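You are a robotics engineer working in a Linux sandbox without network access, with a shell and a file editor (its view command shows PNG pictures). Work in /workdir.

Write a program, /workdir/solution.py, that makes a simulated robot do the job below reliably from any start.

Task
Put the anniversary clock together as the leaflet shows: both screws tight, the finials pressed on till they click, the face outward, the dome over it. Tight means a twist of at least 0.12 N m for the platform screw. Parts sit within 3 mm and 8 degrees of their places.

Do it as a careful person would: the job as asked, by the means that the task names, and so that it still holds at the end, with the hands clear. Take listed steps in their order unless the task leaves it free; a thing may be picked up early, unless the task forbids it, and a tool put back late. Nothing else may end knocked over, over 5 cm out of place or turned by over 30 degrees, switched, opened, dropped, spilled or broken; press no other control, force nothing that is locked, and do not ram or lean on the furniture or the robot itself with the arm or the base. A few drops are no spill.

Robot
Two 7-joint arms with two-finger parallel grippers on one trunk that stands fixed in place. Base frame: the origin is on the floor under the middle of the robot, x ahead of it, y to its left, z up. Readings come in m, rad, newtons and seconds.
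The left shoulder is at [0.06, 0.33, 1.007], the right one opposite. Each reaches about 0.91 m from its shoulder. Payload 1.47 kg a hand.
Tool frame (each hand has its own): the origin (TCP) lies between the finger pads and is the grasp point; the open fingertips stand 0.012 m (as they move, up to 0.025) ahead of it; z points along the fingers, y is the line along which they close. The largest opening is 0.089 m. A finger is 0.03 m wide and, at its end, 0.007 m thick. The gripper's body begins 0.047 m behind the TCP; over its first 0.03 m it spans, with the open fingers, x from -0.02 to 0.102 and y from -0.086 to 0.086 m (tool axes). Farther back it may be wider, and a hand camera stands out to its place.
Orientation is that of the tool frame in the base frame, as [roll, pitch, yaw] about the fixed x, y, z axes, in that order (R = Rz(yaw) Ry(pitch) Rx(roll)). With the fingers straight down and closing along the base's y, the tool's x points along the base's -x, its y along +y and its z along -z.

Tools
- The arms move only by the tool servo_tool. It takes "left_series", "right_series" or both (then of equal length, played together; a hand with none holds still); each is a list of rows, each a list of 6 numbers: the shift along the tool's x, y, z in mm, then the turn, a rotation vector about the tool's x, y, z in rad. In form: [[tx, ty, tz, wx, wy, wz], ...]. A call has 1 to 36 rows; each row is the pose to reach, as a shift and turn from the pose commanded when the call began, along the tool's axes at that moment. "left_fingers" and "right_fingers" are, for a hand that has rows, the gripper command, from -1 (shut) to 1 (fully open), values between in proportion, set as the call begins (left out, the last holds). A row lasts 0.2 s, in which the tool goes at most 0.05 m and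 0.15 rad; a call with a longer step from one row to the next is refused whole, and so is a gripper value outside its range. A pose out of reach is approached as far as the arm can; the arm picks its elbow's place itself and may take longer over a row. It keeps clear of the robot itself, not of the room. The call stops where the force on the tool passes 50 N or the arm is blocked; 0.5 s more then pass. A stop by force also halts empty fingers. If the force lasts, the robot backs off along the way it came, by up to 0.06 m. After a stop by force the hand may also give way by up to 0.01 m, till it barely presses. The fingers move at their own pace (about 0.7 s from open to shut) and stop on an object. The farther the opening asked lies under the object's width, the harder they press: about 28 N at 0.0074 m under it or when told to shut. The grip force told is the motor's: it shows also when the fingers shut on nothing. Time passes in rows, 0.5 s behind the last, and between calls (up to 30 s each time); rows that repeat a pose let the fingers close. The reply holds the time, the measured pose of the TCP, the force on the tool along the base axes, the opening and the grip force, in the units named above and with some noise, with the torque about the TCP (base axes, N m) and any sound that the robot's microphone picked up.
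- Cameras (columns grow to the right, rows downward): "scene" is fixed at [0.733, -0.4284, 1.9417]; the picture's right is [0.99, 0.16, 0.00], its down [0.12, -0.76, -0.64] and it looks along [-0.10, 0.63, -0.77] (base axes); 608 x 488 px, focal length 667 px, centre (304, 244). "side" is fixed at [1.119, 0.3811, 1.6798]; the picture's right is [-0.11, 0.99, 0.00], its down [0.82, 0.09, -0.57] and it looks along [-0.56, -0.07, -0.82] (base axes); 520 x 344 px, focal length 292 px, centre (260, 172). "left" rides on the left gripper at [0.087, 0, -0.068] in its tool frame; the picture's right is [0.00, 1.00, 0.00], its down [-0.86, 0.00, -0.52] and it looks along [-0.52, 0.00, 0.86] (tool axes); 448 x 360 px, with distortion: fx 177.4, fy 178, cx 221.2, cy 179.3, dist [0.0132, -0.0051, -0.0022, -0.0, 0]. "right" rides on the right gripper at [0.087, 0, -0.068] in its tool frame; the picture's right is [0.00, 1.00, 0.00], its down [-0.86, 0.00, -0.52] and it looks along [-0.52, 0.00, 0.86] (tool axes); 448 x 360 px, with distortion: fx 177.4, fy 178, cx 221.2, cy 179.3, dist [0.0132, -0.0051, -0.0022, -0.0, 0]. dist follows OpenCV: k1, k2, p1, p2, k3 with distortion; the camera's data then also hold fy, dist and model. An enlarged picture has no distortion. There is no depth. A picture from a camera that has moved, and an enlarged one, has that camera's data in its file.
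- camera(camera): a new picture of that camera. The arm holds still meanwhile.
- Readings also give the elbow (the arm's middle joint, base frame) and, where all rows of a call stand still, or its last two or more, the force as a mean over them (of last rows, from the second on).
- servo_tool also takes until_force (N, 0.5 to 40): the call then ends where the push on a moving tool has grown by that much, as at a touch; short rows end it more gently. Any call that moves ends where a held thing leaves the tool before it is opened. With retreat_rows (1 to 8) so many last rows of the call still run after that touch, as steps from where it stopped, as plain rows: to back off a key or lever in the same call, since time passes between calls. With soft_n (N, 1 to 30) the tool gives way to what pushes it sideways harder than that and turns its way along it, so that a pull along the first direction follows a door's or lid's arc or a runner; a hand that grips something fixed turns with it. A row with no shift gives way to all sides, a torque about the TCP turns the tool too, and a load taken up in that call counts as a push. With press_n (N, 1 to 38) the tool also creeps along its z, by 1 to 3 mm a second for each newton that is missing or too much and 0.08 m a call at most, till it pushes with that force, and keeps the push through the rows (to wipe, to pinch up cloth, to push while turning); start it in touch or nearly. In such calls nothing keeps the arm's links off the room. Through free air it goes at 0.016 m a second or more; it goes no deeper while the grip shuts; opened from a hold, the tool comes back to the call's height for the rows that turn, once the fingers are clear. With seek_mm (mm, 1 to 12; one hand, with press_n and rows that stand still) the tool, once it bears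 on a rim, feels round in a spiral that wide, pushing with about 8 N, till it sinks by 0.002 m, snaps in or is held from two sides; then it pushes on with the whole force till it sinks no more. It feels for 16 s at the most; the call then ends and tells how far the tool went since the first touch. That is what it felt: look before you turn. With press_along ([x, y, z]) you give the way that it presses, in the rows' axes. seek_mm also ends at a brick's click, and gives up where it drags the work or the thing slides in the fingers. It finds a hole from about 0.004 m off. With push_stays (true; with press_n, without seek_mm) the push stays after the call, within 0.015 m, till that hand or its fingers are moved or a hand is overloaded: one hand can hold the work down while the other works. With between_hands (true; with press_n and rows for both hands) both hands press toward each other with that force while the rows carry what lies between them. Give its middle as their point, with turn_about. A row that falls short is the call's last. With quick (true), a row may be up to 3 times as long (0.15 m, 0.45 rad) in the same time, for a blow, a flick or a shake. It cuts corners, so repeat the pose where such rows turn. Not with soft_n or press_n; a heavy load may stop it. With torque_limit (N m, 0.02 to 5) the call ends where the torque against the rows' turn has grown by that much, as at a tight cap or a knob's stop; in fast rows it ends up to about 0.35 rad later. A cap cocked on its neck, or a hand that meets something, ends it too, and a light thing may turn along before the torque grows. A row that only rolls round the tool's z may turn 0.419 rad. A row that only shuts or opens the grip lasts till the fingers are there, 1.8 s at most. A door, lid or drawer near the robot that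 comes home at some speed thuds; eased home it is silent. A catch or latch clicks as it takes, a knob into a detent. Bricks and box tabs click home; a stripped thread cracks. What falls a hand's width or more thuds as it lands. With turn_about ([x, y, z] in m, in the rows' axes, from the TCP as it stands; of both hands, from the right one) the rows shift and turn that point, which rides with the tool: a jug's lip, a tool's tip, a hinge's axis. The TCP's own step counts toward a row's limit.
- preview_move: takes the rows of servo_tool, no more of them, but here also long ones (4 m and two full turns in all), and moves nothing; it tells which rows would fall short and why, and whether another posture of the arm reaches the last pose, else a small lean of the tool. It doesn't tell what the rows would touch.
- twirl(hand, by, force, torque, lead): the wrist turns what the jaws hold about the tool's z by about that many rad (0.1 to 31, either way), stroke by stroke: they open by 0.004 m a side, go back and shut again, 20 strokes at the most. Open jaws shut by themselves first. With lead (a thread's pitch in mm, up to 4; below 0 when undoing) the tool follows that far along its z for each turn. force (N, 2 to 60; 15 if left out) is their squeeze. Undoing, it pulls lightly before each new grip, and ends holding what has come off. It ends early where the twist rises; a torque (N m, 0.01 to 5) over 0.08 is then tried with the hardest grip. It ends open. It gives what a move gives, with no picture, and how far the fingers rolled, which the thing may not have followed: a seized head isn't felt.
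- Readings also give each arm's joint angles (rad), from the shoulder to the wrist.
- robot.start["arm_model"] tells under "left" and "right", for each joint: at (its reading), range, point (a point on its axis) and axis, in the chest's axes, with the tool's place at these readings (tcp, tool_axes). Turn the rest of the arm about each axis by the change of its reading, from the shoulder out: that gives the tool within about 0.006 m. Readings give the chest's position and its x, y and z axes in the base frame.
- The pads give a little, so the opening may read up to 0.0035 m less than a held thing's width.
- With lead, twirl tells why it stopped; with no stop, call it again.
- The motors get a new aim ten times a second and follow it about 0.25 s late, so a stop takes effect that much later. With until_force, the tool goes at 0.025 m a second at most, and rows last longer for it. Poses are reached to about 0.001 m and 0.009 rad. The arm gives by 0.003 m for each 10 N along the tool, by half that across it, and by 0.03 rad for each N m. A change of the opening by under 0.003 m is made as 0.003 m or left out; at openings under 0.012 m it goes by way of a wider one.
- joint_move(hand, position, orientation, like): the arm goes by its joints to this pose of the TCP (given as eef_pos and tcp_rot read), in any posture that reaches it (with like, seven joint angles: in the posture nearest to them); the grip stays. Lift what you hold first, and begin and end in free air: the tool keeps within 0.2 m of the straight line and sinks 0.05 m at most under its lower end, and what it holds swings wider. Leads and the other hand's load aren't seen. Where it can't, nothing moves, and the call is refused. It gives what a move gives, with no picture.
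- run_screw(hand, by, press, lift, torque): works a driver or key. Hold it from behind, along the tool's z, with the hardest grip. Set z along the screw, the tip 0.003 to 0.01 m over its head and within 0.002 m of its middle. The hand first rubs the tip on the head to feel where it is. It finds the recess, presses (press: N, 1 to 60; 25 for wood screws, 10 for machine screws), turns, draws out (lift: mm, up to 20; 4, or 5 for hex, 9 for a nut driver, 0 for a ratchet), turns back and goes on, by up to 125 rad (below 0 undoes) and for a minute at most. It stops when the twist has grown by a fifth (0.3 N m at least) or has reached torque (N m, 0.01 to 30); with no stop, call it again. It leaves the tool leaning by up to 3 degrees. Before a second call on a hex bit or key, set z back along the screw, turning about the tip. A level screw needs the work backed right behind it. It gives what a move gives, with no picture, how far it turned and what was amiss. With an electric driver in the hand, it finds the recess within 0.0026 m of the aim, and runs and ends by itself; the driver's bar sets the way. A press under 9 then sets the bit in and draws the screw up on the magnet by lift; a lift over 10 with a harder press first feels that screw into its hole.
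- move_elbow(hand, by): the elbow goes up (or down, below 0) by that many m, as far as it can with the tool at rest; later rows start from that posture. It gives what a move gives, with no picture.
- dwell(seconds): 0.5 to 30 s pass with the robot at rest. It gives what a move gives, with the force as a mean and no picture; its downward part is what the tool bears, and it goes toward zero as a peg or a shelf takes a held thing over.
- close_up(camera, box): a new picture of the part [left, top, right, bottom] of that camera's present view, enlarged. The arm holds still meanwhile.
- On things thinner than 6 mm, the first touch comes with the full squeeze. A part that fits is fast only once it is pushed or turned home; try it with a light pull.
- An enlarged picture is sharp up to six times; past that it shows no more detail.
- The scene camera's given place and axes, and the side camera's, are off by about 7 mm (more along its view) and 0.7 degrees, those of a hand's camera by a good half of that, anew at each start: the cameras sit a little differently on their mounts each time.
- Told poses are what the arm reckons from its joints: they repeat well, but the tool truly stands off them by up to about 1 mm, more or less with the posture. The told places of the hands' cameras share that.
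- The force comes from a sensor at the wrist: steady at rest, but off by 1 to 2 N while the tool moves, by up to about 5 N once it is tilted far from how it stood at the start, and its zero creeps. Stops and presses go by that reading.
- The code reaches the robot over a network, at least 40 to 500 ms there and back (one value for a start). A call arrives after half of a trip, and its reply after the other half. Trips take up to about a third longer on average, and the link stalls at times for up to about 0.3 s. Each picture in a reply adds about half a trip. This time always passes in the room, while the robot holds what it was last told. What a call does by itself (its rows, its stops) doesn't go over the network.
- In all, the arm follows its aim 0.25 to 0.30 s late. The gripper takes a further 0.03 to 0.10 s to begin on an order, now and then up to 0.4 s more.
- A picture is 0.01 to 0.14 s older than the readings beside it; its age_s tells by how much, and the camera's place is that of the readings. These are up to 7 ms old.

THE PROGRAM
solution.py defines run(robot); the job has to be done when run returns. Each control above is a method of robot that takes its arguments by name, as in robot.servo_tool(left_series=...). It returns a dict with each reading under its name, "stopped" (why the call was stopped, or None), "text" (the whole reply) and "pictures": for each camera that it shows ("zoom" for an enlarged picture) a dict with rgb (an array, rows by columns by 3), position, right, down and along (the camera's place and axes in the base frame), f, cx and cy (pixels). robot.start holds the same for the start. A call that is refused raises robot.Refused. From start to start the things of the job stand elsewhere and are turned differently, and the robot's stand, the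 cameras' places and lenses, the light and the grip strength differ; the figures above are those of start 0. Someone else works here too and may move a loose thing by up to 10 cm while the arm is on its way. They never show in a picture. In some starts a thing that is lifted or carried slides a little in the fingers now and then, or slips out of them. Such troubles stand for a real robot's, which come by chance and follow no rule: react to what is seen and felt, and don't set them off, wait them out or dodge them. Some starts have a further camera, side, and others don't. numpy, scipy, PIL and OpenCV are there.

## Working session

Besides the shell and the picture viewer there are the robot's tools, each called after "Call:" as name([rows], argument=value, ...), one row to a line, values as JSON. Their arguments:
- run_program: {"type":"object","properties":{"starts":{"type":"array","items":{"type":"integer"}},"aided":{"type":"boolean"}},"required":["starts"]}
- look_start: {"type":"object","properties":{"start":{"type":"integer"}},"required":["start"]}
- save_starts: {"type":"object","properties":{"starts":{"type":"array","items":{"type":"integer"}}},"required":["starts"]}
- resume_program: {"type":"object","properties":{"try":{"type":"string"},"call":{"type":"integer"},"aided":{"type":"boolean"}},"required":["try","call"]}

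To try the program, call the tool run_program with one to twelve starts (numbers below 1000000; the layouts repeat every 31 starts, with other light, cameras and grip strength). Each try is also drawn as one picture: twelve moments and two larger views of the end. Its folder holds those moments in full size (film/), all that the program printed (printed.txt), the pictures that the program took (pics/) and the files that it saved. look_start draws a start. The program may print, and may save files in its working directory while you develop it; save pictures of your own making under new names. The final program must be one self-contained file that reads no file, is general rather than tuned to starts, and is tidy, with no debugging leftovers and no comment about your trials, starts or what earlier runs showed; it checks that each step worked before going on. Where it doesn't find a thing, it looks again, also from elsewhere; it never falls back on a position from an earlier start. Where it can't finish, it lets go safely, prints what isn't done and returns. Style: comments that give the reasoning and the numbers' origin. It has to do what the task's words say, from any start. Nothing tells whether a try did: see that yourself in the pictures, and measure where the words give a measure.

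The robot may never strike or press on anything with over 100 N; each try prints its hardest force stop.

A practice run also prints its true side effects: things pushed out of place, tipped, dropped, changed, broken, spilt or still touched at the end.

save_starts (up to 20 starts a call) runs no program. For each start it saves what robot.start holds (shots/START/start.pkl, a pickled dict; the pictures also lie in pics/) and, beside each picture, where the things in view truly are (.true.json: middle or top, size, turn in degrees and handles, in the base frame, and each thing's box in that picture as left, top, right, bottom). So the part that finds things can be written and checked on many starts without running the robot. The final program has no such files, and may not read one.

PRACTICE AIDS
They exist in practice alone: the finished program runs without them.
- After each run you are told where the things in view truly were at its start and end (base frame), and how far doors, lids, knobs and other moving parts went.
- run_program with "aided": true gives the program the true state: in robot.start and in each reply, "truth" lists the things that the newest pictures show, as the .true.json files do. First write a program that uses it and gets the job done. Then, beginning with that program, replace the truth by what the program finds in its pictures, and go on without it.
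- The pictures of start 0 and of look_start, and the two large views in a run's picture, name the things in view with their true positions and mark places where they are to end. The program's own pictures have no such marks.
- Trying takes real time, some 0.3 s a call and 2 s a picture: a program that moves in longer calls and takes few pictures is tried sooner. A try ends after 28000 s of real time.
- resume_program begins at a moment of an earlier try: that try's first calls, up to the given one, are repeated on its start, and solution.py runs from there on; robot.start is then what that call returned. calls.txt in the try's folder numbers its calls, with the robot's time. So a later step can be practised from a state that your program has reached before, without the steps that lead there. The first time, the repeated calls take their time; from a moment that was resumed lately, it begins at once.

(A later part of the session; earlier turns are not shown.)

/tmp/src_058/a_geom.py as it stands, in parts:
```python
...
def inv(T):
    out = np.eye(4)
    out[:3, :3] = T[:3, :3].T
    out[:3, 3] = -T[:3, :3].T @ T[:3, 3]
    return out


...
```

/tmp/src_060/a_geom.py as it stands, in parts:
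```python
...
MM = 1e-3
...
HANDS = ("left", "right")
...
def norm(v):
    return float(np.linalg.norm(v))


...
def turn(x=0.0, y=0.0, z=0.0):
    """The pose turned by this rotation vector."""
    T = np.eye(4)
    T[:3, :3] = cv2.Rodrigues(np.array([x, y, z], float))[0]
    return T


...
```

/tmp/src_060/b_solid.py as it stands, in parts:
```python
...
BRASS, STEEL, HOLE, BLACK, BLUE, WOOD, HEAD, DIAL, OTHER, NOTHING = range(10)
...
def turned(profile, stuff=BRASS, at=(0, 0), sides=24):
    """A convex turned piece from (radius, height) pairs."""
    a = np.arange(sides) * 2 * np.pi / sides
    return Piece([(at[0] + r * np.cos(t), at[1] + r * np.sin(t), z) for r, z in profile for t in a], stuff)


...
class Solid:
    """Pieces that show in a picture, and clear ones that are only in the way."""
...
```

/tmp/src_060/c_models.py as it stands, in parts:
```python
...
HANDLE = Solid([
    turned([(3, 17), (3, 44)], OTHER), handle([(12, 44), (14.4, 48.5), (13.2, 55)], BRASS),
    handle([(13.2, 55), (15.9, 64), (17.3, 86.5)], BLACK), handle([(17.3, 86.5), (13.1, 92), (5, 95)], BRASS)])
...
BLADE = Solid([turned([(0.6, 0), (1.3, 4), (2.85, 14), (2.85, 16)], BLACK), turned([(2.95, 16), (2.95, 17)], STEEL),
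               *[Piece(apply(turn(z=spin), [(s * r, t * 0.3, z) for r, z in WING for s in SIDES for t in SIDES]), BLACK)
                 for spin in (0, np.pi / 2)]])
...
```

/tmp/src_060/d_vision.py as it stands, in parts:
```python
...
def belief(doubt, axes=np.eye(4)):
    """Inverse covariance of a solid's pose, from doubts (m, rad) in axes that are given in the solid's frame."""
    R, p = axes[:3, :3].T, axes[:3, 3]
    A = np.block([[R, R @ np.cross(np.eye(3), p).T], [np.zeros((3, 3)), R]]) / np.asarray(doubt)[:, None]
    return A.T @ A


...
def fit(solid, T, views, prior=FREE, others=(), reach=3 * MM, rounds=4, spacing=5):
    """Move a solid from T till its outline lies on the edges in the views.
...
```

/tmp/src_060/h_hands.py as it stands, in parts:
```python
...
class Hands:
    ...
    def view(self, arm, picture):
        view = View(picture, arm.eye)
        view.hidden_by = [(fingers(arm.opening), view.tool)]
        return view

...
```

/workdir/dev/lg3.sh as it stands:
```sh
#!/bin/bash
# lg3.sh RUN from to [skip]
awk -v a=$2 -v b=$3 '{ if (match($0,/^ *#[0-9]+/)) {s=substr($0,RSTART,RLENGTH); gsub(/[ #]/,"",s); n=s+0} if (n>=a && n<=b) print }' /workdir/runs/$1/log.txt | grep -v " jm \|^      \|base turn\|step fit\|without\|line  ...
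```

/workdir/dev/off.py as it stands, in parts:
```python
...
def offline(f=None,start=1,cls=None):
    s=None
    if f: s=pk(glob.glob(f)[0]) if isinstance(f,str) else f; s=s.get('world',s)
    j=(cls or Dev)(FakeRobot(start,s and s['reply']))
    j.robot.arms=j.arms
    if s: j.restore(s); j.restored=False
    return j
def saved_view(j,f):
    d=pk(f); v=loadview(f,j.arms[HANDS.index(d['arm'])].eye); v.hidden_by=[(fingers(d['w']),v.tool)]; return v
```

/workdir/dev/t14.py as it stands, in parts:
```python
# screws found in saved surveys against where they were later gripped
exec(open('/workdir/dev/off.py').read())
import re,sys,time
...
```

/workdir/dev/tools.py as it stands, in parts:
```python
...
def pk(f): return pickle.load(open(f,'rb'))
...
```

Call:
run_program(starts=[13,14,15,16,18,19,36,11])

```text
start 13: the program ran to its end; ended at 1603 s after 1331 calls; force stops 0; side effects: none; picture: runs/060_start13/film.png
truly, at the start (base frame, m): clock base middle [0.414, 0.444, 0.788], turned -156.0 degrees; pendulum middle [0.384, 0.628, 0.779], turned 60.0 degrees; pendulum weight middle [0.304, 0.533, 0.756], turned 74.0 degrees; pendulum weight middle [0.148, 0.634, 0.756], turned 116.0 degrees; pendulum weight middle [0.256, 0.617, 0.756], turned -25.0 degrees; pendulum weight middle [0.176, 0.683, 0.756], turned 171.0 degrees; pillar middle [0.198, 0.725, 0.781], turned -45.0 degrees; pillar middle [0.241, 0.683, 0.781], turned -45.0 degrees; platform middle [0.4, 0.728, 0.754], turned -48.0 degrees; clock movement middle [0.74, 0.167, 0.769], turned -45.0 degrees; clock face middle [0.389, 0.683, 0.776], turned -45.0 degrees; clear dome middle [0.748, 0.345, 0.845], turned -18.0 degrees; finial middle [0.872, 0.309, 0.746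], turned -120.0 degrees; finial middle [0.692, 0.195, 0.754], turned 26.0 degrees; pendulum board middle [0.276, 0.676, 0.751], turned -45.0 degrees; stubby screwdriver middle [0.601, 0.233, 0.764], turned -45.0 degrees
truly, at the end (base frame, m): clock base middle [0.414, 0.445, 0.788], turned -156.0 degrees; pendulum middle [0.414, 0.446, 0.797], turned 24.0 degrees; pendulum weight middle [0.393, 0.454, 0.784], turned 76.0 degrees; pendulum weight middle [0.435, 0.438, 0.784], turned -7.0 degrees; pendulum weight middle [0.406, 0.425, 0.784], turned -143.0 degrees; pendulum weight middle [0.422, 0.466, 0.784], turned -136.0 degrees; pillar middle [0.452, 0.462, 0.798], turned -11.0 degrees; pillar middle [0.375, 0.429, 0.798], turned -98.0 degrees; platform middle [0.414, 0.445, 0.837], turned 24.0 degrees; clock movement middle [0.74, 0.167, 0.769], turned -45.0 degrees; clock face middle [0.389, 0.683, 0.776], turned -45.0 degrees; clear dome middle [0.748, 0.345, 0.845], turned -17.0 degrees; platform screw middle [0.375, 0.428, 0.836], turned -79.0 degrees; finial middle [0.872, 0.309, 0.746], turned -120.0 degrees; finial middle [0.691, 0.196, 0.754], turned 113.0 degrees
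While trying to fit the weight (3 to go): the weight slipped out of the left hand.
While trying to fit the weight (1 to go): the weight slipped out of the left hand.
While trying to fit the pillar (2 to go): the pillar slipped out of the left hand.
While trying to tighten the screws: the driver's blade is not where it should be.
While trying to tighten the screws: the driver's blade is not where it should be.
While trying to tighten the screws: the driver's blade is not where it should be.
While trying to tighten the screws: the driver's blade is not where it should be.
Not done: tighten the screws; fit the movement (1 to go); fit the finial (2 to go); fit the face (1 to go); fit the dome (1 to go); put the screwdriver back.
calls 1331 t 1603 real 2375

start 14: the program ran to its end; ended at 1500 s after 1143 calls; force stops 0; side effects: none; picture: runs/060_start14/film.png
truly, at the start (base frame, m): clock base middle [0.642, 0.1, 0.788], turned -12.0 degrees; pendulum middle [0.702, 0.231, 0.771], turned 69.0 degrees; pendulum weight middle [0.625, 0.534, 0.748], turned 126.0 degrees; pendulum weight middle [0.539, 0.53, 0.748], turned 69.0 degrees; pendulum weight middle [0.692, 0.521, 0.756], turned -101.0 degrees; pillar middle [0.66, 0.48, 0.781], turned -90.0 degrees; pillar middle [0.66, 0.42, 0.781], turned -90.0 degrees; platform middle [0.824, 0.472, 0.753], turned 160.0 degrees; clock movement middle [0.868, -0.211, 0.761], turned 28.0 degrees; clock face middle [0.765, 0.315, 0.776], turned -90.0 degrees; clear dome middle [0.686, -0.177, 0.845], turned -89.0 degrees; platform screw middle [0.542, -0.167, 0.744], turned 100.0 degrees; platform screw middle [0.537, -0.211, 0.744], turned -136.0 degrees; finial middle [0.744, -0.323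, 0.754], turned 22.0 degrees; finial middle [0.687, -0.306, 0.754], turned -169.0 degrees; stubby screwdriver middle [0.59, -0.16, 0.764], turned -90.0 degrees
truly, at the end (base frame, m): clock base middle [0.642, 0.1, 0.788], turned -13.0 degrees; pendulum middle [0.642, 0.1, 0.797], turned 76.0 degrees; pendulum weight middle [0.631, 0.119, 0.784], turned 113.0 degrees; pendulum weight middle [0.623, 0.089, 0.784], turned -93.0 degrees; pendulum weight middle [0.653, 0.081, 0.784], turned 144.0 degrees; pendulum weight middle [0.661, 0.112, 0.784], turned -123.0 degrees; pillar middle [0.601, 0.11, 0.798], turned -128.0 degrees; pillar middle [0.682, 0.091, 0.798], turned -124.0 degrees; platform middle [0.642, 0.1, 0.837], turned 167.0 degrees; clock movement middle [0.641, 0.097, 0.857], turned -13.0 degrees; clock face middle [0.639, 0.088, 0.867], turned -13.0 degrees; clear dome middle [0.643, 0.099, 0.854], turned -86.0 degrees; finial middle [0.659, 0.099, 0.889], turned -142.0 degrees
While trying to fit the finial (2 to go): the finial slipped out of the right hand.
The clock is put together.
calls 1143 t 1500 real 2615

start 15: the program ran to its end; ended at 1829 s after 1291 calls; force stops 0; side effects: none; picture: runs/060_start15/film.png
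truly, at the start (base frame, m): clock base middle [0.628, 0.097, 0.788], turned 85.0 degrees; pendulum middle [0.786, 0.23, 0.771], turned 23.0 degrees; pendulum weight middle [0.545, 0.33, 0.756], turned 96.0 degrees; pendulum weight middle [0.615, 0.29, 0.756], turned -121.0 degrees; pendulum weight middle [0.626, 0.531, 0.756], turned -88.0 degrees; pendulum weight middle [0.592, 0.527, 0.756], turned 20.0 degrees; pillar middle [0.65, 0.49, 0.781], turned -90.0 degrees; pillar middle [0.649, 0.43, 0.781], turned -90.0 degrees; platform middle [0.745, 0.408, 0.764], turned 13.0 degrees; clock movement middle [0.659, -0.318, 0.769], turned -176.0 degrees; clock face middle [0.754, 0.324, 0.776], turned -90.0 degrees; clear dome middle [0.881, -0.329, 0.841], turned 12.0 degrees; platform screw middle [0.536, -0.293, 0.744], turned -120.0 degrees; finial middle [0.685, -0.268, 0.754], turned -24.0 degrees; finial middle [0.711, -0.138, 0.754], turned -89.0 degrees; stubby screwdriver middle [0.621, -0.139, 0.764], turned -92.0 degrees
truly, at the end (base frame, m): clock base middle [0.628, 0.098, 0.788], turned 84.0 degrees; pendulum middle [0.629, 0.098, 0.797], turned -6.0 degrees; pendulum weight middle [0.611, 0.084, 0.784], turned -175.0 degrees; pendulum weight middle [0.643, 0.081, 0.784], turned 129.0 degrees; pendulum weight middle [0.646, 0.112, 0.784], turned -152.0 degrees; pendulum weight middle [0.614, 0.115, 0.784], turned -9.0 degrees; pillar middle [0.633, 0.14, 0.798], turned -125.0 degrees; pillar middle [0.625, 0.056, 0.798], turned -125.0 degrees; platform middle [0.629, 0.098, 0.837], turned -96.0 degrees; clock movement middle [0.626, 0.098, 0.857], turned -95.0 degrees; clock face middle [0.617, 0.099, 0.867], turned -95.0 degrees; clear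 dome middle [0.63, 0.098, 0.854], turned 57.0 degrees; platform screw middle [0.633, 0.14, 0.836], turned 109.0 degrees; platform screw middle [0.624, 0.056, 0.836], turned 177.0 degrees; finial middle [0.633, 0.115, 0.889], turned -166.0 degrees; finial middle [0.629, 0.081, 0.889], turned -145.0 degrees
While trying to fit the screw (1 to go): the screw is not where it was.
While trying to tighten the screws: the screwdriver slipped out of the right hand.
While trying to tighten the screws: the driver's blade is not where it should be.
The clock is put together.
calls 1291 t 1829 real 2923

start 16: the program ran to its end; ended at 1544 s after 1082 calls; force stops 0; side effects: none; picture: runs/060_start16/film.png
truly, at the start (base frame, m): clock base middle [0.671, 0.071, 0.788], turned -78.0 degrees; pendulum middle [0.787, 0.226, 0.771], turned -6.0 degrees; pendulum weight middle [0.605, 0.337, 0.756], turned 169.0 degrees; pendulum weight middle [0.648, 0.352, 0.756], turned -119.0 degrees; pendulum weight middle [0.574, 0.275, 0.756], turned -172.0 degrees; pendulum weight middle [0.615, 0.434, 0.756], turned 61.0 degrees; pillar middle [0.66, 0.48, 0.781], turned -90.0 degrees; pillar middle [0.66, 0.42, 0.781], turned -90.0 degrees; platform middle [0.781, 0.407, 0.763], turned -169.0 degrees; clock movement middle [0.771, -0.299, 0.769], turned -12.0 degrees; clock face middle [0.765, 0.315, 0.776], turned -90.0 degrees; clear dome middle [0.725, -0.185, 0.845], turned -90.0 degrees; platform screw middle [0.572, -0.362, 0.744], turned 34.0 degrees; finial middle [0.847, -0.218, 0.746], turned 89.0 degrees; finial middle [0.641, -0.253, 0.754], turned 38.0 degrees; stubby screwdriver middle [0.59, -0.16, 0.764], turned -90.0 degrees
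truly, at the end (base frame, m): clock base middle [0.667, 0.075, 0.788], turned -79.0 degrees; pendulum middle [0.667, 0.075, 0.797], turned 12.0 degrees; pendulum weight middle [0.649, 0.087, 0.784], turned 152.0 degrees; pendulum weight middle [0.68, 0.093, 0.784], turned -131.0 degrees; pendulum weight middle [0.655, 0.056, 0.784], turned -140.0 degrees; pendulum weight middle [0.686, 0.063, 0.784], turned 56.0 degrees; pillar middle [0.676, 0.035, 0.798], turned -102.0 degrees; pillar middle [0.659, 0.117, 0.798], turned -120.0 degrees; platform middle [0.667, 0.076, 0.837], turned 102.0 degrees; clock movement middle [0.664, 0.075, 0.857], turned -78.0 degrees; clock face middle [0.655, 0.073, 0.867], turned -78.0 degrees; clear dome middle [0.668, 0.075, 0.854], turned -90.0 degrees; platform screw middle [0.659, 0.116, 0.836], turned 128.0 degrees; finial middle [0.673, 0.06, 0.889], turned -101.0 degrees; finial middle [0.666, 0.093, 0.889], turned -116.0 degrees
The clock is put together.
calls 1082 t 1544 real 2750

start 18: the program ran to its end; ended at 2021 s after 1428 calls; force stops 0; side effects: none; picture: runs/060_start18/film.png
truly, at the start (base frame, m): clock base middle [0.425, 0.481, 0.788], turned -109.0 degrees; pendulum middle [0.356, 0.61, 0.771], turned 33.0 degrees; pendulum weight middle [0.092, 0.744, 0.756], turned 157.0 degrees; pendulum weight middle [0.133, 0.644, 0.756], turned -40.0 degrees; pendulum weight middle [0.261, 0.604, 0.756], turned 79.0 degrees; pillar middle [0.146, 0.762, 0.781], turned -43.0 degrees; pillar middle [0.19, 0.721, 0.781], turned -43.0 degrees; platform middle [0.286, 0.856, 0.753], turned 5.0 degrees; clock movement middle [0.72, 0.27, 0.769], turned -10.0 degrees; clock face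 middle [0.338, 0.726, 0.776], turned -43.0 degrees; clear dome middle [0.792, 0.387, 0.843], turned -132.0 degrees; platform screw middle [0.647, 0.125, 0.744], turned 130.0 degrees; platform screw middle [0.591, 0.388, 0.752], turned 115.0 degrees; finial middle [0.66, 0.206, 0.754], turned 131.0 degrees; finial middle [0.649, 0.245, 0.754], turned 118.0 degrees; pendulum board middle [0.225, 0.715, 0.751], turned -43.0 degrees
truly, at the end (base frame, m): clock base middle [0.426, 0.483, 0.788], turned -111.0 degrees; pendulum middle [0.426, 0.483, 0.797], turned -20.0 degrees; pendulum weight middle [0.405, 0.474, 0.784], turned -10.0 degrees; pendulum weight middle [0.435, 0.463, 0.784], turned -144.0 degrees; pendulum weight middle [0.416, 0.504, 0.784], turned 111.0 degrees; pillar middle [0.41, 0.444, 0.798], turned -106.0 degrees; pillar middle [0.44, 0.522, 0.798], turned -99.0 degrees; platform middle [0.426, 0.483, 0.837], turned 69.0 degrees; clock movement middle [0.422, 0.484, 0.857], turned -110.0 degrees; clock face middle [0.414, 0.487, 0.867], turned -110.0 degrees; clear dome middle [0.427, 0.483, 0.854], turned 161.0 degrees; finial middle [0.422, 0.466, 0.889], turned -50.0 degrees; finial middle [0.433, 0.498, 0.889], turned 144.0 degrees
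While trying to fit the weight (1 to go): the weight slipped out of the left hand.
While trying to tighten the screws: no free way for the hand.
While trying to fit the finial (2 to go): the movement is not where it was.
The clock is put together.
calls 1428 t 2021 real 3290

start 19: the program ran to its end; ended at 2783 s after 1905 calls; force stops 0; side effects: none; picture: runs/060_start19/film.png
truly, at the start (base frame, m): clock base middle [0.672, 0.095, 0.788], turned -2.0 degrees; pendulum middle [0.676, 0.231, 0.771], turned -175.0 degrees; pendulum weight middle [0.558, 0.431, 0.756], turned 51.0 degrees; pendulum weight middle [0.577, 0.285, 0.756], turned 118.0 degrees; pendulum weight middle [0.596, 0.518, 0.756], turned -137.0 degrees; pendulum weight middle [0.736, 0.535, 0.748], turned 113.0 degrees; pillar middle [0.66, 0.48, 0.781], turned -90.0 degrees; pillar middle [0.66, 0.42, 0.781], turned -90.0 degrees; platform middle [0.802, 0.404, 0.758], turned -23.0 degrees; clock movement middle [0.868, -0.228, 0.761], turned -145.0 degrees; clock face middle [0.765, 0.315, 0.776], turned -90.0 degrees; clear dome middle [0.725, -0.185, 0.845], turned -90.0 degrees; platform screw middle [0.594, -0.353, 0.752], turned -33.0 degrees; platform screw middle [0.565, -0.378, 0.744], turned 144.0 degrees; finial middle [0.756, -0.288, 0.754], turned -169.0 degrees; finial middle [0.628, -0.238, 0.754], turned 75.0 degrees
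truly, at the end (base frame, m): clock base middle [0.672, 0.098, 0.788], turned -2.0 degrees; pendulum middle [0.671, 0.098, 0.797], turned 178.0 degrees; pendulum weight middle [0.688, 0.114, 0.784], turned -54.0 degrees; pendulum weight middle [0.687, 0.082, 0.784], turned 37.0 degrees; pendulum weight middle [0.655, 0.083, 0.784], turned 125.0 degrees; pendulum weight middle [0.656, 0.115, 0.784], turned 105.0 degrees; pillar middle [0.714, 0.097, 0.798], turned -123.0 degrees; pillar middle [0.63, 0.1, 0.798], turned -110.0 degrees; platform middle [0.672, 0.098, 0.837], turned -2.0 degrees; clock movement middle [0.672, 0.101, 0.857], turned 178.0 degrees; clock face middle [0.776, 0.321, 0.777], turned -88.0 degrees; clear dome middle [0.684, -0.454, 0.837], turned 121.0 degrees; platform screw middle [0.63, 0.099, 0.836], turned -14.0 degrees; platform screw middle [0.714, 0.097, 0.836], turned -116.0 degrees; finial middle [0.677, 0.094, 0.879], turned 68.0 degrees; finial middle [0.655, 0.097, 0.889], turned -175.0 degrees
While trying to fit the pendulum (1 to go): the pendulum is not where it was.
While trying to fit the finial (2 to go): the finial has not stayed in its place.
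While trying to fit the finial (2 to go): the finial is not where it was.
While trying to fit the finial (1 to go): the part is nowhere to be seen.
While trying to fit the finial (1 to go): the part is nowhere to be seen.
While trying to fit the finial (1 to go): the finial is not where it was.
While trying to fit the finial (1 to go): the part is nowhere to be seen.
Not done: fit the finial (1 to go); fit the face (1 to go); fit the dome (1 to go).
calls 1905 t 2783 real 3628

start 36: the program ran to its end; ended at 1815 s after 1416 calls; force stops 0; side effects: none; picture: runs/060_start36/film.png
truly, at the start (base frame, m): clock base middle [0.642, 0.078, 0.788], turned -54.0 degrees; pendulum middle [0.793, 0.23, 0.771], turned 54.0 degrees; pendulum weight middle [0.627, 0.522, 0.756], turned 162.0 degrees; pendulum weight middle [0.554, 0.24, 0.748], turned -17.0 degrees; pendulum weight middle [0.558, 0.522, 0.756], turned 21.0 degrees; pendulum weight middle [0.58, 0.37, 0.756], turned -42.0 degrees; pillar middle [0.647, 0.493, 0.781], turned -88.0 degrees; pillar middle [0.649, 0.433, 0.781], turned -88.0 degrees; platform middle [0.818, 0.452, 0.752], turned -133.0 degrees; clock movement middle [0.807, -0.34, 0.769], turned 92.0 degrees; clock face middle [0.757, 0.331, 0.776], turned -88.0 degrees; clear dome middle [0.725, -0.185, 0.845], turned -90.0 degrees; platform screw middle [0.542, -0.329, 0.744], turned -109.0 degrees; platform screw middle [0.632, -0.152, 0.752], turned 31.0 degrees; finial middle [0.584, -0.34, 0.754], turned 155.0 degrees; finial middle [0.748, -0.285, 0.754], turned 73.0 degrees
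truly, at the end (base frame, m): clock base middle [0.638, 0.081, 0.788], turned -55.0 degrees; pendulum middle [0.638, 0.081, 0.797], turned 35.0 degrees; pendulum weight middle [0.634, 0.059, 0.784], turned -66.0 degrees; pendulum weight middle [0.642, 0.103, 0.784], turned 35.0 degrees; pendulum weight middle [0.66, 0.077, 0.784], turned 90.0 degrees; pendulum weight middle [0.616, 0.085, 0.784], turned -118.0 degrees; pillar middle [0.662, 0.047, 0.798], turned -122.0 degrees; pillar middle [0.614, 0.116, 0.798], turned -129.0 degrees; platform middle [0.638, 0.082, 0.837], turned 125.0 degrees; clock movement middle [0.641, 0.084, 0.857], turned 125.0 degrees; clock face middle [0.649, 0.089, 0.867], turned 125.0 degrees; clear dome middle [0.639, 0.081, 0.854], turned -85.0 degrees; platform screw middle [0.662, 0.047, 0.836], turned -113.0 degrees; finial middle [0.627, 0.095, 0.889], turned 129.0 degrees; finial middle [0.646, 0.067, 0.889], turned -150.0 degrees
While trying to fit the weight (4 to go): the fingers met something on their way to the weight.
While trying to fit the screw (2 to go): the screw slipped out of the right hand.
While trying to tighten the screws: the screw's place is not where it was.
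The clock is put together.
calls 1416 t 1815 real 2935

start 11: the program ran to its end; ended at 1922 s after 1118 calls; force stops 0; side effects: none; picture: runs/060_start11/film.png
truly, at the start (base frame, m): clock base middle [0.606, 0.07, 0.788], turned 94.0 degrees; pendulum middle [0.798, 0.236, 0.771], turned -156.0 degrees; pendulum weight middle [0.628, 0.282, 0.756], turned -51.0 degrees; pendulum weight middle [0.54, 0.283, 0.748], turned 158.0 degrees; pendulum weight middle [0.636, 0.468, 0.756], turned -80.0 degrees; pendulum weight middle [0.624, 0.233, 0.748], turned -6.0 degrees; pillar middle [0.667, 0.474, 0.781], turned -91.0 degrees; pillar middle [0.666, 0.414, 0.781], turned -91.0 degrees; platform middle [0.81, 0.416, 0.758], turned 38.0 degrees; clock movement middle [0.658, -0.287, 0.769], turned -85.0 degrees; clock face middle [0.77, 0.307, 0.776], turned -91.0 degrees; clear dome middle [0.73, -0.159, 0.845], turned -85.0 degrees; platform screw middle [0.545, -0.268, 0.744], turned 153.0 degrees; finial middle [0.605, -0.287, 0.754], turned -17.0 degrees; finial middle [0.76, -0.284, 0.754], turned 81.0 degrees; stubby screwdriver middle [0.593, -0.147, 0.764], turned -85.0 degrees
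truly, at the end (base frame, m): clock base middle [0.602, 0.073, 0.788], turned 91.0 degrees; pendulum middle [0.602, 0.073, 0.797], turned -178.0 degrees; pendulum weight middle [0.619, 0.057, 0.784], turned -59.0 degrees; pendulum weight middle [0.585, 0.088, 0.784], turned 108.0 degrees; pendulum weight middle [0.617, 0.089, 0.784], turned 145.0 degrees; pendulum weight middle [0.587, 0.056, 0.784], turned 177.0 degrees; pillar middle [0.602, 0.031, 0.798], turned -113.0 degrees; pillar middle [0.601, 0.115, 0.798], turned -132.0 degrees; platform middle [0.602, 0.073, 0.837], turned -90.0 degrees; clock movement middle [0.598, 0.073, 0.857], turned -90.0 degrees; clock face middle [0.589, 0.072, 0.867], turned -91.0 degrees; clear dome middle [0.602, 0.072, 0.854], turned -74.0 degrees; platform screw middle [0.602, 0.031, 0.836], turned -23.0 degrees; finial middle [0.604, 0.09, 0.888], turned 178.0 degrees; finial middle [0.604, 0.056, 0.888], turned -176.0 degrees
The clock is put together.
calls 1118 t 1922 real 3253
```

```bash
cd /workdir; grep -n "TROUBLE\|step tighten" runs/060_start13/log.txt | cut -c1-160 | tail -9; N=$(grep "step tighten" runs/060_start13/log.txt | head -1 | sed 's/#\([0-9]*\).*/\1/'); W=150 dev/lg3.sh 060_start13 $N 1400 "stroke" | head -70
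```

```text
212:TROUBLE the pillar slipped out of the left hand ['work', 'bring', 'insert', 'travel', 'cross_over', 'swing_to', 'use']
381:#884 t=1130 step tighten the screws
396:TROUBLE the driver's blade is not where it should be ['work', 'tighten', 'drive', 'sight_blade']
400:#926 t=1198 step tighten the screws
438:TROUBLE the driver's blade is not where it should be ['work', 'tighten', 'drive', 'sight_blade']
443:#1062 t=1329 step tighten the screws
480:TROUBLE the driver's blade is not where it should be ['work', 'tighten', 'drive', 'sight_blade']
484:#1200 t=1471 step tighten the screws
518:TROUBLE the driver's blade is not where it should be ['work', 'tighten', 'drive', 'sight_blade']
#884 step tighten the screws
#884 plan driver left 3.2767 None [ 47.74 0. 77.11 -0. -2356.19 -0. ]
#892 examine screwdriver [600.3 233.3 761.3] tilt 82.1 0.6884
#892 plan driver left 3.2856 None [ 47.74 0. 77.11 -0. -2356.19 -0. ]
#897 last look screwdriver [600.2 233.2 761.5] tilt 82.5 0.6717 0.7939
#900 grip screwdriver 0.0346 0.036 [ 0.52 0.49 -0.23 6.07 2.94 -0.86]
#905 blade bit [380.1 428.8 860.4] tilt 3.7 0.4636 [4.87 0.29 0.1 ]
#906 host base [413.9 445.6 788. ] tilt 0.1 1.0 [-0.27 0.51 -0.07 -0.05 0.06 -0. ]
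#909 length 1.857 [ 0.6 -0.5 2.5] -0.9
#912 blade bit [370.1 428.5 859.2] tilt 4.0 0.7087 [-5.46 -1.07 0.1 ]
#915 blade bit [375.2 429.3 859.9] tilt 0.2 0.34 [-0.33 -0.04 -0. ]
TROUBLE the driver's blade is not where it should be 'tighten', 'drive', 'sight_blade']
#922 set down True [ 0.27 0.02 -0.72]
#926 step tighten the screws
#1003 survey table 0.7406 
#1013 plan driver left 2.6062 None [ 53.74 0. 72.11 -0. -2356.19 -0. ]
#1022 examine screwdriver [606.9 530.1 753.3] tilt 82.9 0.7931
#1022 plan driver left 2.6099 None [ 53.74 0. 72.11 -0. -2356.19 -0. ]
#1028 last look screwdriver [606.9 530.4 753.5] tilt 83.7 0.7273 0.741
#1031 grip screwdriver 0.0346 0.0356 [ 0.26 0.21 -0.23 -0.9 3.67 -4.39]
#1038 blade bit [376.2 428.9 859.9] tilt 0.3 0.422 [ 0.2 -0.02 -0.05]
#1040 host base [413.8 445.8 788. ] tilt 0.1 1.0 [ 0.01 0.22 -0.04 -0.03 0.03 -0. ]
#1043 length 0.8575 [ 0.3 -0.8 0.1] -1.1
#1047 blade bit [373.8 429.4 860.3] tilt 2.0 0.4623 [-2.32 -0.44 0. ]
#1050 blade bit [375.4 426.9 859.1] tilt 1.7 0.3462 [ 0.52 -2.41 0.02]
TROUBLE the driver's blade is not where it should be 'tighten', 'drive', 'sight_blade']
#1058 set down True [-0.26 0.24 -0.49]
#1062 step tighten the screws
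#1144 survey table 0.7406 
#1156 plan driver left 2.5984 None [ 53.74 0. 72.11 -0. -2356.19 -0. ]
#1164 examine screwdriver [605.9 530. 753.3] tilt 82.7 0.6783
#1164 plan driver left 2.6095 None [ 53.74 0. 72.11 -0. -2356.19 -0. ]
#1170 last look screwdriver [605.8 530.3 753.4] tilt 83.3 0.6756 0.8204
#1173 grip screwdriver 0.0346 0.0356 [ 0.32 0.35 0.37 -4.5 3.68 0.4 ]
#1180 blade bit [375.6 430.8 859.7] tilt 0.3 0.4727 [ 0.34 0.26 -0.05]
#1182 host base [413.9 446. 787.9] tilt 0.1 1.0 [ 0.14 0.08 -0.04 -0.03 0.03 -0. ]
#1185 length 1.49 [ 0.4 -0.4 -0.2] -1.4
#1189 blade bit [372.2 428.8 859. ] tilt 2.9 0.3846 [-4. -0.42 0.03]
TROUBLE the driver's blade is not where it should be 'tighten', 'drive', 'sight_blade']
#1196 set down True [0.49 0.23 1.04]
#1200 step tighten the screws
#1280 survey table 0.7406 
#1291 plan driver left 2.6107 None [ 53.74 0. 72.11 -0. -2356.19 -0. ]
#1300 examine screwdriver [605.4 532. 753.4] tilt 82.9 0.7435
#1300 plan driver left 2.6122 None [ 53.74 0. 72.11 -0. -2356.19 -0. ]
#1306 last look screwdriver [605.3 532.2 753.4] tilt 83.4 0.699 0.7152
#1309 grip screwdriver 0.0346 0.0356 [ 0.11 -0.27 -0.36 1.69 0.31 -0.79]
#1316 blade bit [377.6 429.5 860. ] tilt 1.5 0.3805 [ 1.83 -0.77 0.01]
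TROUBLE the driver's blade is not where it should be 'tighten', 'drive', 'sight_blade']
#1323 set down True [0.12 0.4 0.65]
```

```bash
cd /workdir; cat dev/mont.py | head -20; ls runs/060_start13/n*blade*.jpg; python dev/mont.py 4 0.9 runs/060_start13/n{0905,0912,0915,1038,1047,1050,1180,1316}_blade_bit0.jpg; grep -n "BLADE\|HANDLE\|SCREWDRIVER" -A3 src/c_models.py | head -40
```

```text
import sys,cv2,numpy as np,glob
# usage: mont.py ncol scale files...
n=int(sys.argv[1]); sc=float(sys.argv[2]); fs=sys.argv[3:]
ims=[cv2.imread(f) for f in fs]; h,w=ims[0].shape[:2]; h=int(h*sc); w=int(w*sc)
out=[]
for f,i in zip(fs,ims):
    s=min(w/i.shape[1],h/i.shape[0]); j=cv2.resize(i,None,fx=s,fy=s,interpolation=cv2.INTER_AREA if s<1 else cv2.INTER_CUBIC)[:h,:w]
    c=np.zeros((h,w,3),np.uint8); c[:j.shape[0],:j.shape[1]]=j
    cv2.putText(c,f.split('/')[-1][:-4],(3,12),0,0.42,(255,0,255),1); out.append(c)
while len(out)%n: out.append(np.zeros((h,w,3),np.uint8))
cv2.imwrite('/tmp/a.png',np.vstack([np.hstack(out[i:i+n]) for i in range(0,len(out),n)]))
runs/060_start13/n0905_blade_bit0.jpg
runs/060_start13/n0912_blade_bit0.jpg
runs/060_start13/n0915_blade_bit0.jpg
runs/060_start13/n1038_blade_bit0.jpg
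runs/060_start13/n1047_blade_bit0.jpg
runs/060_start13/n1050_blade_bit0.jpg
runs/060_start13/n1180_blade_bit0.jpg
runs/060_start13/n1189_blade_bit0.jpg
runs/060_start13/n1316_blade_bit0.jpg
75:HANDLE = Solid([
76-    turned([(3, 17), (3, 44)], OTHER), handle([(12, 44), (14.4, 48.5), (13.2, 55)], BRASS),
77-    handle([(13.2, 55), (15.9, 64), (17.3, 86.5)], BLACK), handle([(17.3, 86.5), (13.1, 92), (5, 95)], BRASS)])
78:SCREWDRIVER = Solid([turned(WING, BLACK), *HANDLE.pieces])
79-# Between the pads its spin is known, for the wings stand square to the handle's flats.
80:BLADE = Solid([turned([(0.6, 0), (1.3, 4), (2.85, 14), (2.85, 16)], BLACK), turned([(2.95, 16), (2.95, 17)], STEEL),
81-               *[Piece(apply(turn(z=spin), [(s * r, t * 0.3, z) for r, z in WING for s in SIDES for t in SIDES]), BLACK)
82-                 for spin in (0, np.pi / 2)]])
83-
```

View /tmp/a.png

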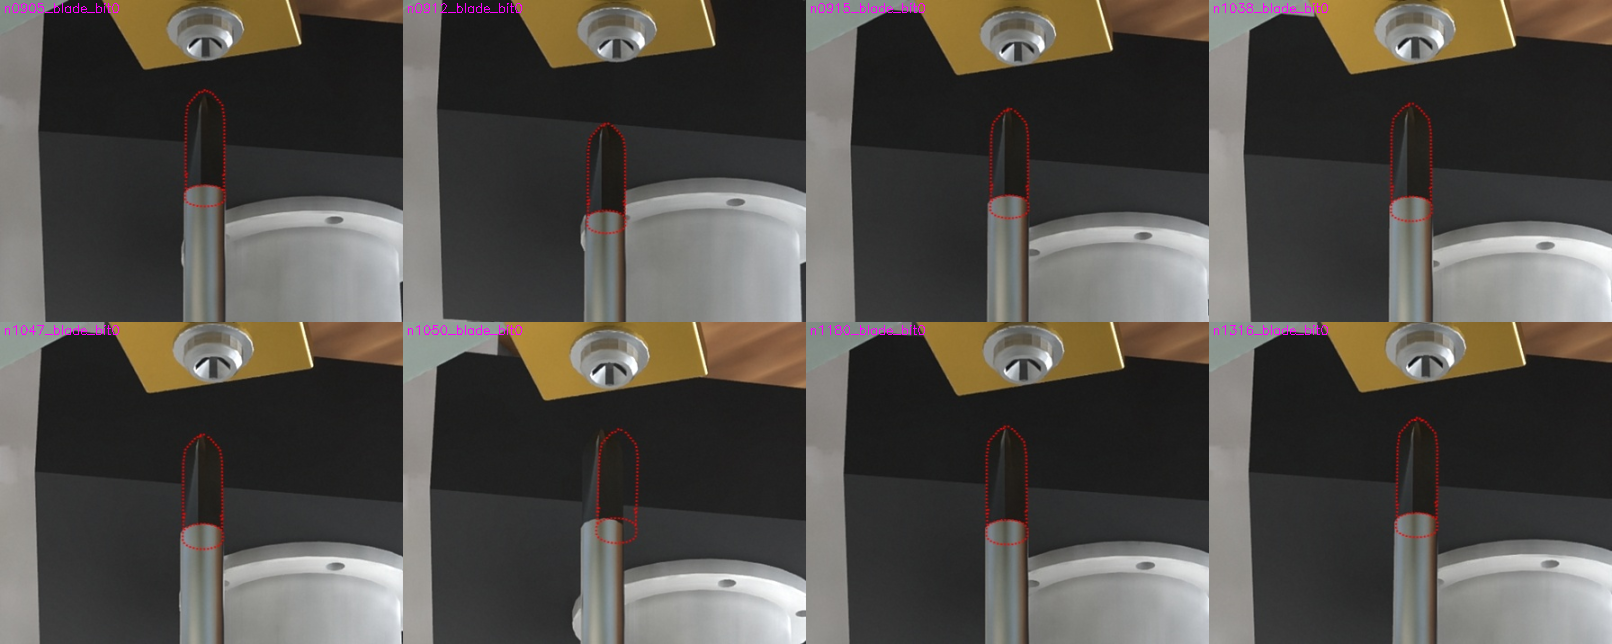

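```bash
cd /workdir; export OMP_NUM_THREADS=1 OPENBLAS_NUM_THREADS=1; sed -n '/^def outline/,/^def calibrate/p' src/d_vision.py | head -150
```

```text
def outline(view, solid, T, others, spacing):
    """Visible points on the borders of a solid's pieces: place, outward normal, stuff within and without."""
    to_camera = inv(view.pose) @ T
    places, normals, owners = [], [], []
    for k, piece in enumerate(solid.pieces):
        uv = view.pixels(apply(to_camera, piece.points))
        ring = cv2.convexHull(uv.astype(np.float32), returnPoints=False)[:, 0]
        after = np.roll(ring, -1)
        sides = uv[after] - uv[ring]
        lengths = np.maximum(np.hypot(*sides.T), 1e-9)
        ends = np.cumsum(lengths)
        s = np.linspace(0, ends[-1], int(np.clip(ends[-1] / spacing, 8, 400)), endpoint=False) + 0.5
        i = np.minimum(np.searchsorted(ends, s), len(ring) - 1)
        share = (1 - (ends[i] - s) / lengths[i])[:, None]
        places.append(piece.points[ring[i]] * (1 - share) + piece.points[after[i]] * share)
        normals.append(sides[i, ::-1] * [1, -1] / lengths[i, None])
        owners.append(np.full(len(s), k))
    places, normals, owners = np.vstack(places), np.vstack(normals), np.concatenate(owners)
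    uv = view.pixels(apply(to_camera, places))
    keep = view.inside(uv, 3)
    places, normals, owners, uv = places[keep], normals[keep], owners[keep], uv[keep]
    n = len(uv)
    piece, stuff, depth = first_hits(view, np.vstack([uv - normals, uv + 2 * normals]),
                                     [(solid, T), *others, *view.hidden_by])
    foreign_in_front = (piece[n:] >= len(solid.pieces)) & (depth[n:] < depth[:n] + 2 * MM)
    shows = (stuff[:n] != stuff[n:]) | (depth[n:] > depth[:n] + 6 * MM) & (piece[n:] >= len(solid.pieces))
    keep = (piece[:n] == owners) & shows & (stuff[:n] != OTHER) & ~foreign_in_front
    return places[keep], normals[keep], stuff[:n][keep], stuff[n:][keep]


def edge_strength(change, within, without):
    """How well each outward change of (yellow, light, red) suits a border between these stuffs."""
    yellow, light, red = change[..., 0], change[..., 1], change[..., 2]
    any_change = np.sqrt(yellow ** 2 + light ** 2 + red ** 2)
    within, without = within[:, None], without[:, None]
    return np.select(
        [within == without, within == HOLE, without == HOLE, within == BRASS, within == BLACK, within == BLUE,
         without == BRASS, (within == WOOD) & (without == BLUE)],
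        [any_change / 2, light, -light, -yellow, light, yellow, yellow, -yellow], any_change)


def changes_across(image, uv, normals, steps):
    """How the image changes along each normal at these steps (pixels), as a mean of three lanes."""
    steps = np.r_[steps[0] - 1, steps, steps[-1] + 1]
    profile = 0
    for aside in (-1.2, 0, 1.2):
        at = (uv + aside * normals[:, ::-1] * [1, -1])[:, None] + steps[:, None] * normals[:, None]
        profile = profile + cv2.remap(image, at.astype(np.float32), None, cv2.INTER_LINEAR,
                                      borderMode=cv2.BORDER_REPLICATE) / 3
    return profile[:, 2:] - profile[:, :-2]


def best_peak(strength, steps, merit):
    """Place (to a fraction of a step) and height of each row's peak of highest merit."""
    a, b, c = strength[:, :-2], strength[:, 1:-1], strength[:, 2:]
    merit = np.where((b >= a) & (b > c), merit[:, 1:-1], 0)
    i, k = np.arange(len(strength)), merit.argmax(1)
    a, b, c = a[i, k], b[i, k], c[i, k]
    fine = np.clip(0.5 * (a - c) / np.minimum(a - 2 * b + c, -1e-9), -0.5, 0.5)
    return steps[1:-1][k] + fine, np.where(merit[i, k] > 0, b, 0)


def find_edges(view, uv, normals, within, without, reach):
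    """Offset (pixels, along the normal) and strength of the likeliest edge within reach of each point."""
    steps = np.arange(-reach - 1, reach + 2.0)
    strength = edge_strength(changes_across(view.tones, uv, normals, steps), within, without)
    # Strong edges count alike (0.08 is a clear one), so that of two the nearer is taken.
    offset, strength = best_peak(strength, steps, np.tanh(strength / 0.08) * np.exp(-0.8 * (steps / reach) ** 2))
    # Ratios draw a blurred edge toward its dark side, so its exact place is taken from the plain
    # colours: for brass from the blue, of which brass has little in light and shade alike.
    steps = np.arange(-3.0, 4.0)
    change = changes_across(view.smooth, uv + offset[:, None] * normals, normals, steps)
    plain = np.where(((within == BRASS) & (without != BRASS))[:, None], change[..., 2], np.linalg.norm(change, axis=2))
    fine, height = best_peak(plain, steps, plain)
    return offset + np.where(height > 4, fine, 0), strength


def edge_equations(view, T, border, reach):
    """Residuals, weights and their derivatives by the solid's pose and by the camera's offset."""
    places, normals, within, without = border
    to_camera = inv(view.pose) @ T
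    P = apply(to_camera, places)
    uv = view.pixels(P)
    offset, strength = find_edges(view, uv, normals, within, without, reach)
    slope = np.c_[normals, -((uv - view.centre) * normals).sum(1) / view.f] * view.f / P[:, 2:]
    local = slope @ to_camera[:3, :3]
    weight = np.clip((strength - 0.012) / 0.04, 0, 1)
    return offset, weight, np.c_[local, np.cross(places, local)], -np.c_[slope, np.cross(P, slope)]


def pixels_per_metre(view, point):
    return view.f / max(apply(inv(view.pose), point)[2], 0.02)


def belief(doubt, axes=np.eye(4)):
    """Inverse covariance of a solid's pose, from doubts (m, rad) in axes that are given in the solid's frame."""
    R, p = axes[:3, :3].T, axes[:3, 3]
    A = np.block([[R, R @ np.cross(np.eye(3), p).T], [np.zeros((3, 3)), R]]) / np.asarray(doubt)[:, None]
    return A.T @ A


FREE = belief([0.005, 0.005, 0.005, 0.3, 0.3, 0.3])
FLAT = belief([0.005, 0.005, 0.005, 1e-3, 1e-3, 0.3])


def weighed_edges(view, T, solid, border, reach, progress):
    """Edge equations of one view, looking less far for edges as the fit goes on.

    All points of a view err together by about 0.06 mm or 0.2 pixels, however many there are.
    """
    scale = pixels_per_metre(view, apply(T, solid.middle))
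    far = max(reach * scale, 3)
    span = int(min(far * (3 / far) ** progress, 40))
    offset, weight, by_pose, by_eye = edge_equations(view, T, border, span)
    found = (np.abs(offset) < max(1.5, 0.25 * MM * scale)) & (weight > 0.15)
    weight = weight / (1 + (offset / (0.3 * span)) ** 2) * 2 / (max(len(weight), 40) * max(0.2, 6e-5 * scale) ** 2)
    return offset, weight, by_pose, by_eye, found


def fit(solid, T, views, prior=FREE, others=(), reach=3 * MM, rounds=4, spacing=5):
    """Move a solid from T till its outline lies on the edges in the views.

    Returns the pose, and the share of the outline that has an edge under it.
    """
    guess, share = T, 0.0
    for k in range(rounds):
        borders = [(v, outline(v, solid, T, others, spacing)) for v in views]
        borders = [(v, b) for v, b in borders if len(b[0]) > 3]
        if not borders:
            return T, 0.0
        for _ in range(3):
            H, g, hits = prior.copy(), -prior @ to_row(inv(guess) @ T), []
            for view, border in borders:
                offset, weight, J, _, found = weighed_edges(view, T, solid, border, reach, k / max(rounds - 1, 1))
                H += J.T @ (J * weight[:, None])
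                g += J.T @ (weight * offset)
                hits.append(found)
            T = T @ from_row(np.linalg.solve(H, g))
            share = float(np.concatenate(hits).mean())
    return T, share


def dial_shows(view, T, others):
    """From 1 if the side of the face in view has the colour that it should have at this pose, to -1 if it has the other's."""
    facing = unit(view.pose[:3, 3] - apply(T, FACE.middle)) @ -T[:3, 1]
    disc = [(x, -1.5 * np.sign(facing), 27 + z) for x in range(-14, 15, 2) for z in range(-14, 15, 2)]
    pixels = view.project(apply(T, np.array(disc) * MM))
    piece = first_hits(view, pixels, [(FACE, T), *others, *view.hidden_by])[0]
    pixels = pixels[view.inside(pixels) & (piece >= 0) & (piece < len(FACE.pieces))].astype(int)
    # Yellowness is about 0 on the white dial and 0.4 on brass.
```

```bash
cd /workdir; export OMP_NUM_THREADS=1 OPENBLAS_NUM_THREADS=1
cat > dev/t15.py <<'E'
# blade fits on saved views: old model against one with the shaft
exec(open('/workdir/dev/off.py').read())
import sys
VERBOSE=0
fs=sorted(glob.glob('/workdir/runs/060_start*/n*_blade_bit0.pkl')+glob.glob('/workdir/runs/059_start*/n*_blade_bit0.pkl'))
SHAFT=Solid([turned([(3,17),(3,27)],STEEL)])
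B2=Solid([turned([(0.6, 0), (1.3, 4), (2.85, 14), (2.85, 17)], BLACK)]+BLADE.pieces[2:]+SHAFT.pieces) if 0 else Solid([BLADE.pieces[0],turned([(2.95,16),(2.95,27)],STEEL),*BLADE.pieces[2:]])
H2=Solid([turned([(2.95,27),(2.95,44)],OTHER),*HANDLE.pieces[1:]])
j=offline(None,1)
for f in fs[int(sys.argv[1])::int(sys.argv[2])]:
    d=pk(f); eye=j.arms[HANDS.index(d['arm'])].eye; eye.offset=d['off']; view=saved_view(j,f); before=d['held'][-1][1] if len(d['held'])==1 else None
    if before is None: continue
    pads=inv(before); prior, held = belief([1e-4, 1e-4, 1e-4, 0.02, 0.04, 0.02], pads), view.tool @ before
    guesses = [held @ pads @ turn(x, y) @ inv(pads) for x in (-0.015, 0.015) for y in np.arange(-0.12, 0.13, 0.03)]
    out=[]
    for B,H in ((BLADE,HANDLE),(B2,H2)):
        fits=[fit(B, T, [view], prior, [(H, T)], 2 * MM, spacing=3) for T in guesses]
        pose, share = max(fits,key=lambda fitted: fitted[1] - 10 * norm((fitted[0] - held)[:3, 3]))
        second=max([s for T,s in fits if norm((T-pose)[:3,3])>1.2*MM],default=0)
        out.append((pose,share,second))
    print(f[14:-15].replace('start',''),'%.2f/%.2f  %.2f/%.2f'%(out[0][1:]+out[1][1:]),'d %.2f'%(1000*norm((out[0][0]-out[1][0])[:3,3])),'moved %.1f'%(1000*norm((held-out[1][0])[:3,3])),flush=True)
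E
(timeout 560 python dev/t15.py 0 4 > /tmp/o0 2>&1 & timeout 560 python dev/t15.py 1 4 > /tmp/o1 2>&1; wait); sort /tmp/o0 /tmp/o1 | column -c 200
```

```text
bash: column: command not found
```

```bash
sort /tmp/o0 /tmp/o1 | paste - - | cut -c1-170
```

```text
059_34/n0662 0.96/0.94  0.96/0.96 d 0.17 moved 0.9	059_34/n0674 0.81/0.50  0.70/0.53 d 0.06 moved 1.3
059_34/n0719 0.80/0.43  0.75/0.54 d 0.09 moved 1.5	059_34/n0728 0.76/0.49  0.77/0.61 d 0.05 moved 0.3
059_34/n0771 0.95/0.88  0.82/0.76 d 0.03 moved 1.2	059_35/n1084 0.92/0.84  0.92/0.89 d 0.30 moved 0.6
059_35/n1109 0.73/0.49  0.74/0.61 d 0.05 moved 0.0	059_35/n1138 0.76/0.48  0.76/0.56 d 0.31 moved 1.2
059_35/n1179 0.73/0.43  0.69/0.54 d 0.30 moved 1.1	059_35/n1181 0.76/0.53  0.64/0.66 d 0.18 moved 0.3
059_38/n1007 0.95/0.94  0.95/0.96 d 0.49 moved 0.2	059_38/n1019 0.71/0.48  0.77/0.58 d 0.27 moved 0.7
059_38/n1062 0.76/0.42  0.71/0.56 d 0.13 moved 0.8	059_38/n1071 0.76/0.43  0.75/0.56 d 0.08 moved 0.4
059_38/n1113 0.95/0.83  0.93/0.79 d 0.33 moved 1.5	059_43/n0746 0.98/0.96  0.97/0.97 d 1.41 moved 0.3
059_43/n0771 0.67/0.38  0.69/0.45 d 0.06 moved 0.4	059_43/n0803 0.76/0.39  0.64/0.47 d 0.42 moved 0.5
059_43/n0842 0.78/0.40  0.63/0.41 d 0.63 moved 0.7	059_43/n0855 0.69/0.65  0.70/0.71 d 3.02 moved 2.5
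059_8/n0677 0.70/0.45  0.77/0.58 d 0.05 moved 0.4	059_8/n0680 0.78/0.55  0.81/0.58 d 0.05 moved 0.0
059_8/n0719 0.76/0.47  0.73/0.49 d 0.05 moved 0.1	059_8/n0744 0.81/0.38  0.82/0.54 d 0.14 moved 0.7
059_9/n0771 0.67/0.52  0.61/0.59 d 0.11 moved 0.9	059_9/n0779 0.66/0.48  0.67/0.49 d 0.09 moved 0.6
059_9/n0820 0.74/0.42  0.66/0.51 d 0.12 moved 0.1	059_9/n0823 0.71/0.49  0.62/0.57 d 0.10 moved 0.1
060_11/n0712 0.97/0.94  0.96/0.78 d 0.39 moved 2.1	060_11/n0724 0.70/0.47  0.65/0.57 d 0.10 moved 2.1
060_11/n0765 0.66/0.49  0.63/0.58 d 0.07 moved 0.9	060_11/n0768 0.72/0.51  0.70/0.54 d 0.05 moved 0.1
060_11/n0807 0.79/0.43  0.81/0.55 d 0.03 moved 0.2	060_11/n0830 0.75/0.33  0.80/0.48 d 0.09 moved 0.1
060_13/n0912 0.81/0.44  0.76/0.56 d 0.09 moved 3.5	060_13/n0915 0.34/0.34  0.59/0.42 d 0.23 moved 0.3
060_13/n1050 0.35/0.32  0.46/0.34 d 2.79 moved 0.5	060_13/n1180 0.47/0.36  0.61/0.55 d 0.14 moved 0.4
060_14/n0588 0.93/0.89  0.95/0.87 d 0.11 moved 2.0	060_14/n0599 0.69/0.37  0.69/0.49 d 0.01 moved 0.7
060_14/n0641 0.72/0.39  0.70/0.51 d 0.07 moved 0.1	060_14/n0644 0.75/0.42  0.74/0.48 d 0.03 moved 0.0
060_14/n0675 0.75/0.44  0.75/0.45 d 0.05 moved 0.0	060_14/n0704 0.80/0.35  0.73/0.44 d 0.08 moved 1.7
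060_15/n0929 0.92/0.93  0.96/0.96 d 0.52 moved 0.5	060_15/n0940 0.81/0.43  0.61/0.46 d 0.61 moved 1.8
060_15/n0975 0.87/0.46  0.83/0.59 d 0.25 moved 0.5	060_15/n0984 0.84/0.45  0.85/0.61 d 0.24 moved 0.2
060_15/n1022 0.51/0.52  0.60/0.60 d 2.75 moved 3.6	060_16/n0640 0.92/0.89  0.93/0.85 d 0.56 moved 0.4
060_16/n0663 0.68/0.51  0.73/0.50 d 0.03 moved 0.0	060_16/n0693 0.76/0.39  0.74/0.51 d 0.11 moved 0.2
060_16/n0725 0.68/0.48  0.63/0.51 d 0.08 moved 0.4	060_16/n0728 0.67/0.44  0.66/0.50 d 0.10 moved 0.1
060_18/n0659 0.95/0.62  0.95/0.67 d 0.03 moved 1.2	060_18/n0668 0.95/0.61  0.95/0.61 d 0.07 moved 0.2
060_18/n0704 0.92/0.55  0.84/0.63 d 0.09 moved 0.2	060_18/n0727 0.72/0.45  0.78/0.59 d 0.10 moved 0.6
060_18/n1419 0.96/0.73  0.88/0.82 d 0.13 moved 1.7	060_19/n0726 0.95/0.95  0.96/0.96 d 0.63 moved 2.0
060_19/n0750 0.77/0.47  0.70/0.56 d 0.06 moved 0.0	060_19/n0777 0.69/0.48  0.64/0.55 d 0.03 moved 0.2
060_19/n0819 0.74/0.44  0.70/0.48 d 0.11 moved 0.6	060_19/n0831 0.98/0.89  0.88/0.88 d 1.29 moved 0.1
060_36/n0888 0.74/0.34  0.79/0.43 d 0.10 moved 0.6	060_36/n0891 0.74/0.54  0.72/0.59 d 0.04 moved 0.0
060_36/n0932 0.85/0.47  0.76/0.51 d 0.03 moved 0.0	060_36/n0962 0.83/0.32  0.81/0.38 d 0.09 moved 1.0
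060_36/n1112 0.94/0.47  0.88/0.64 d 0.31 moved 1.1	060_36/n1121 0.91/0.46  0.95/0.65 d 0.09 moved 1.6
```

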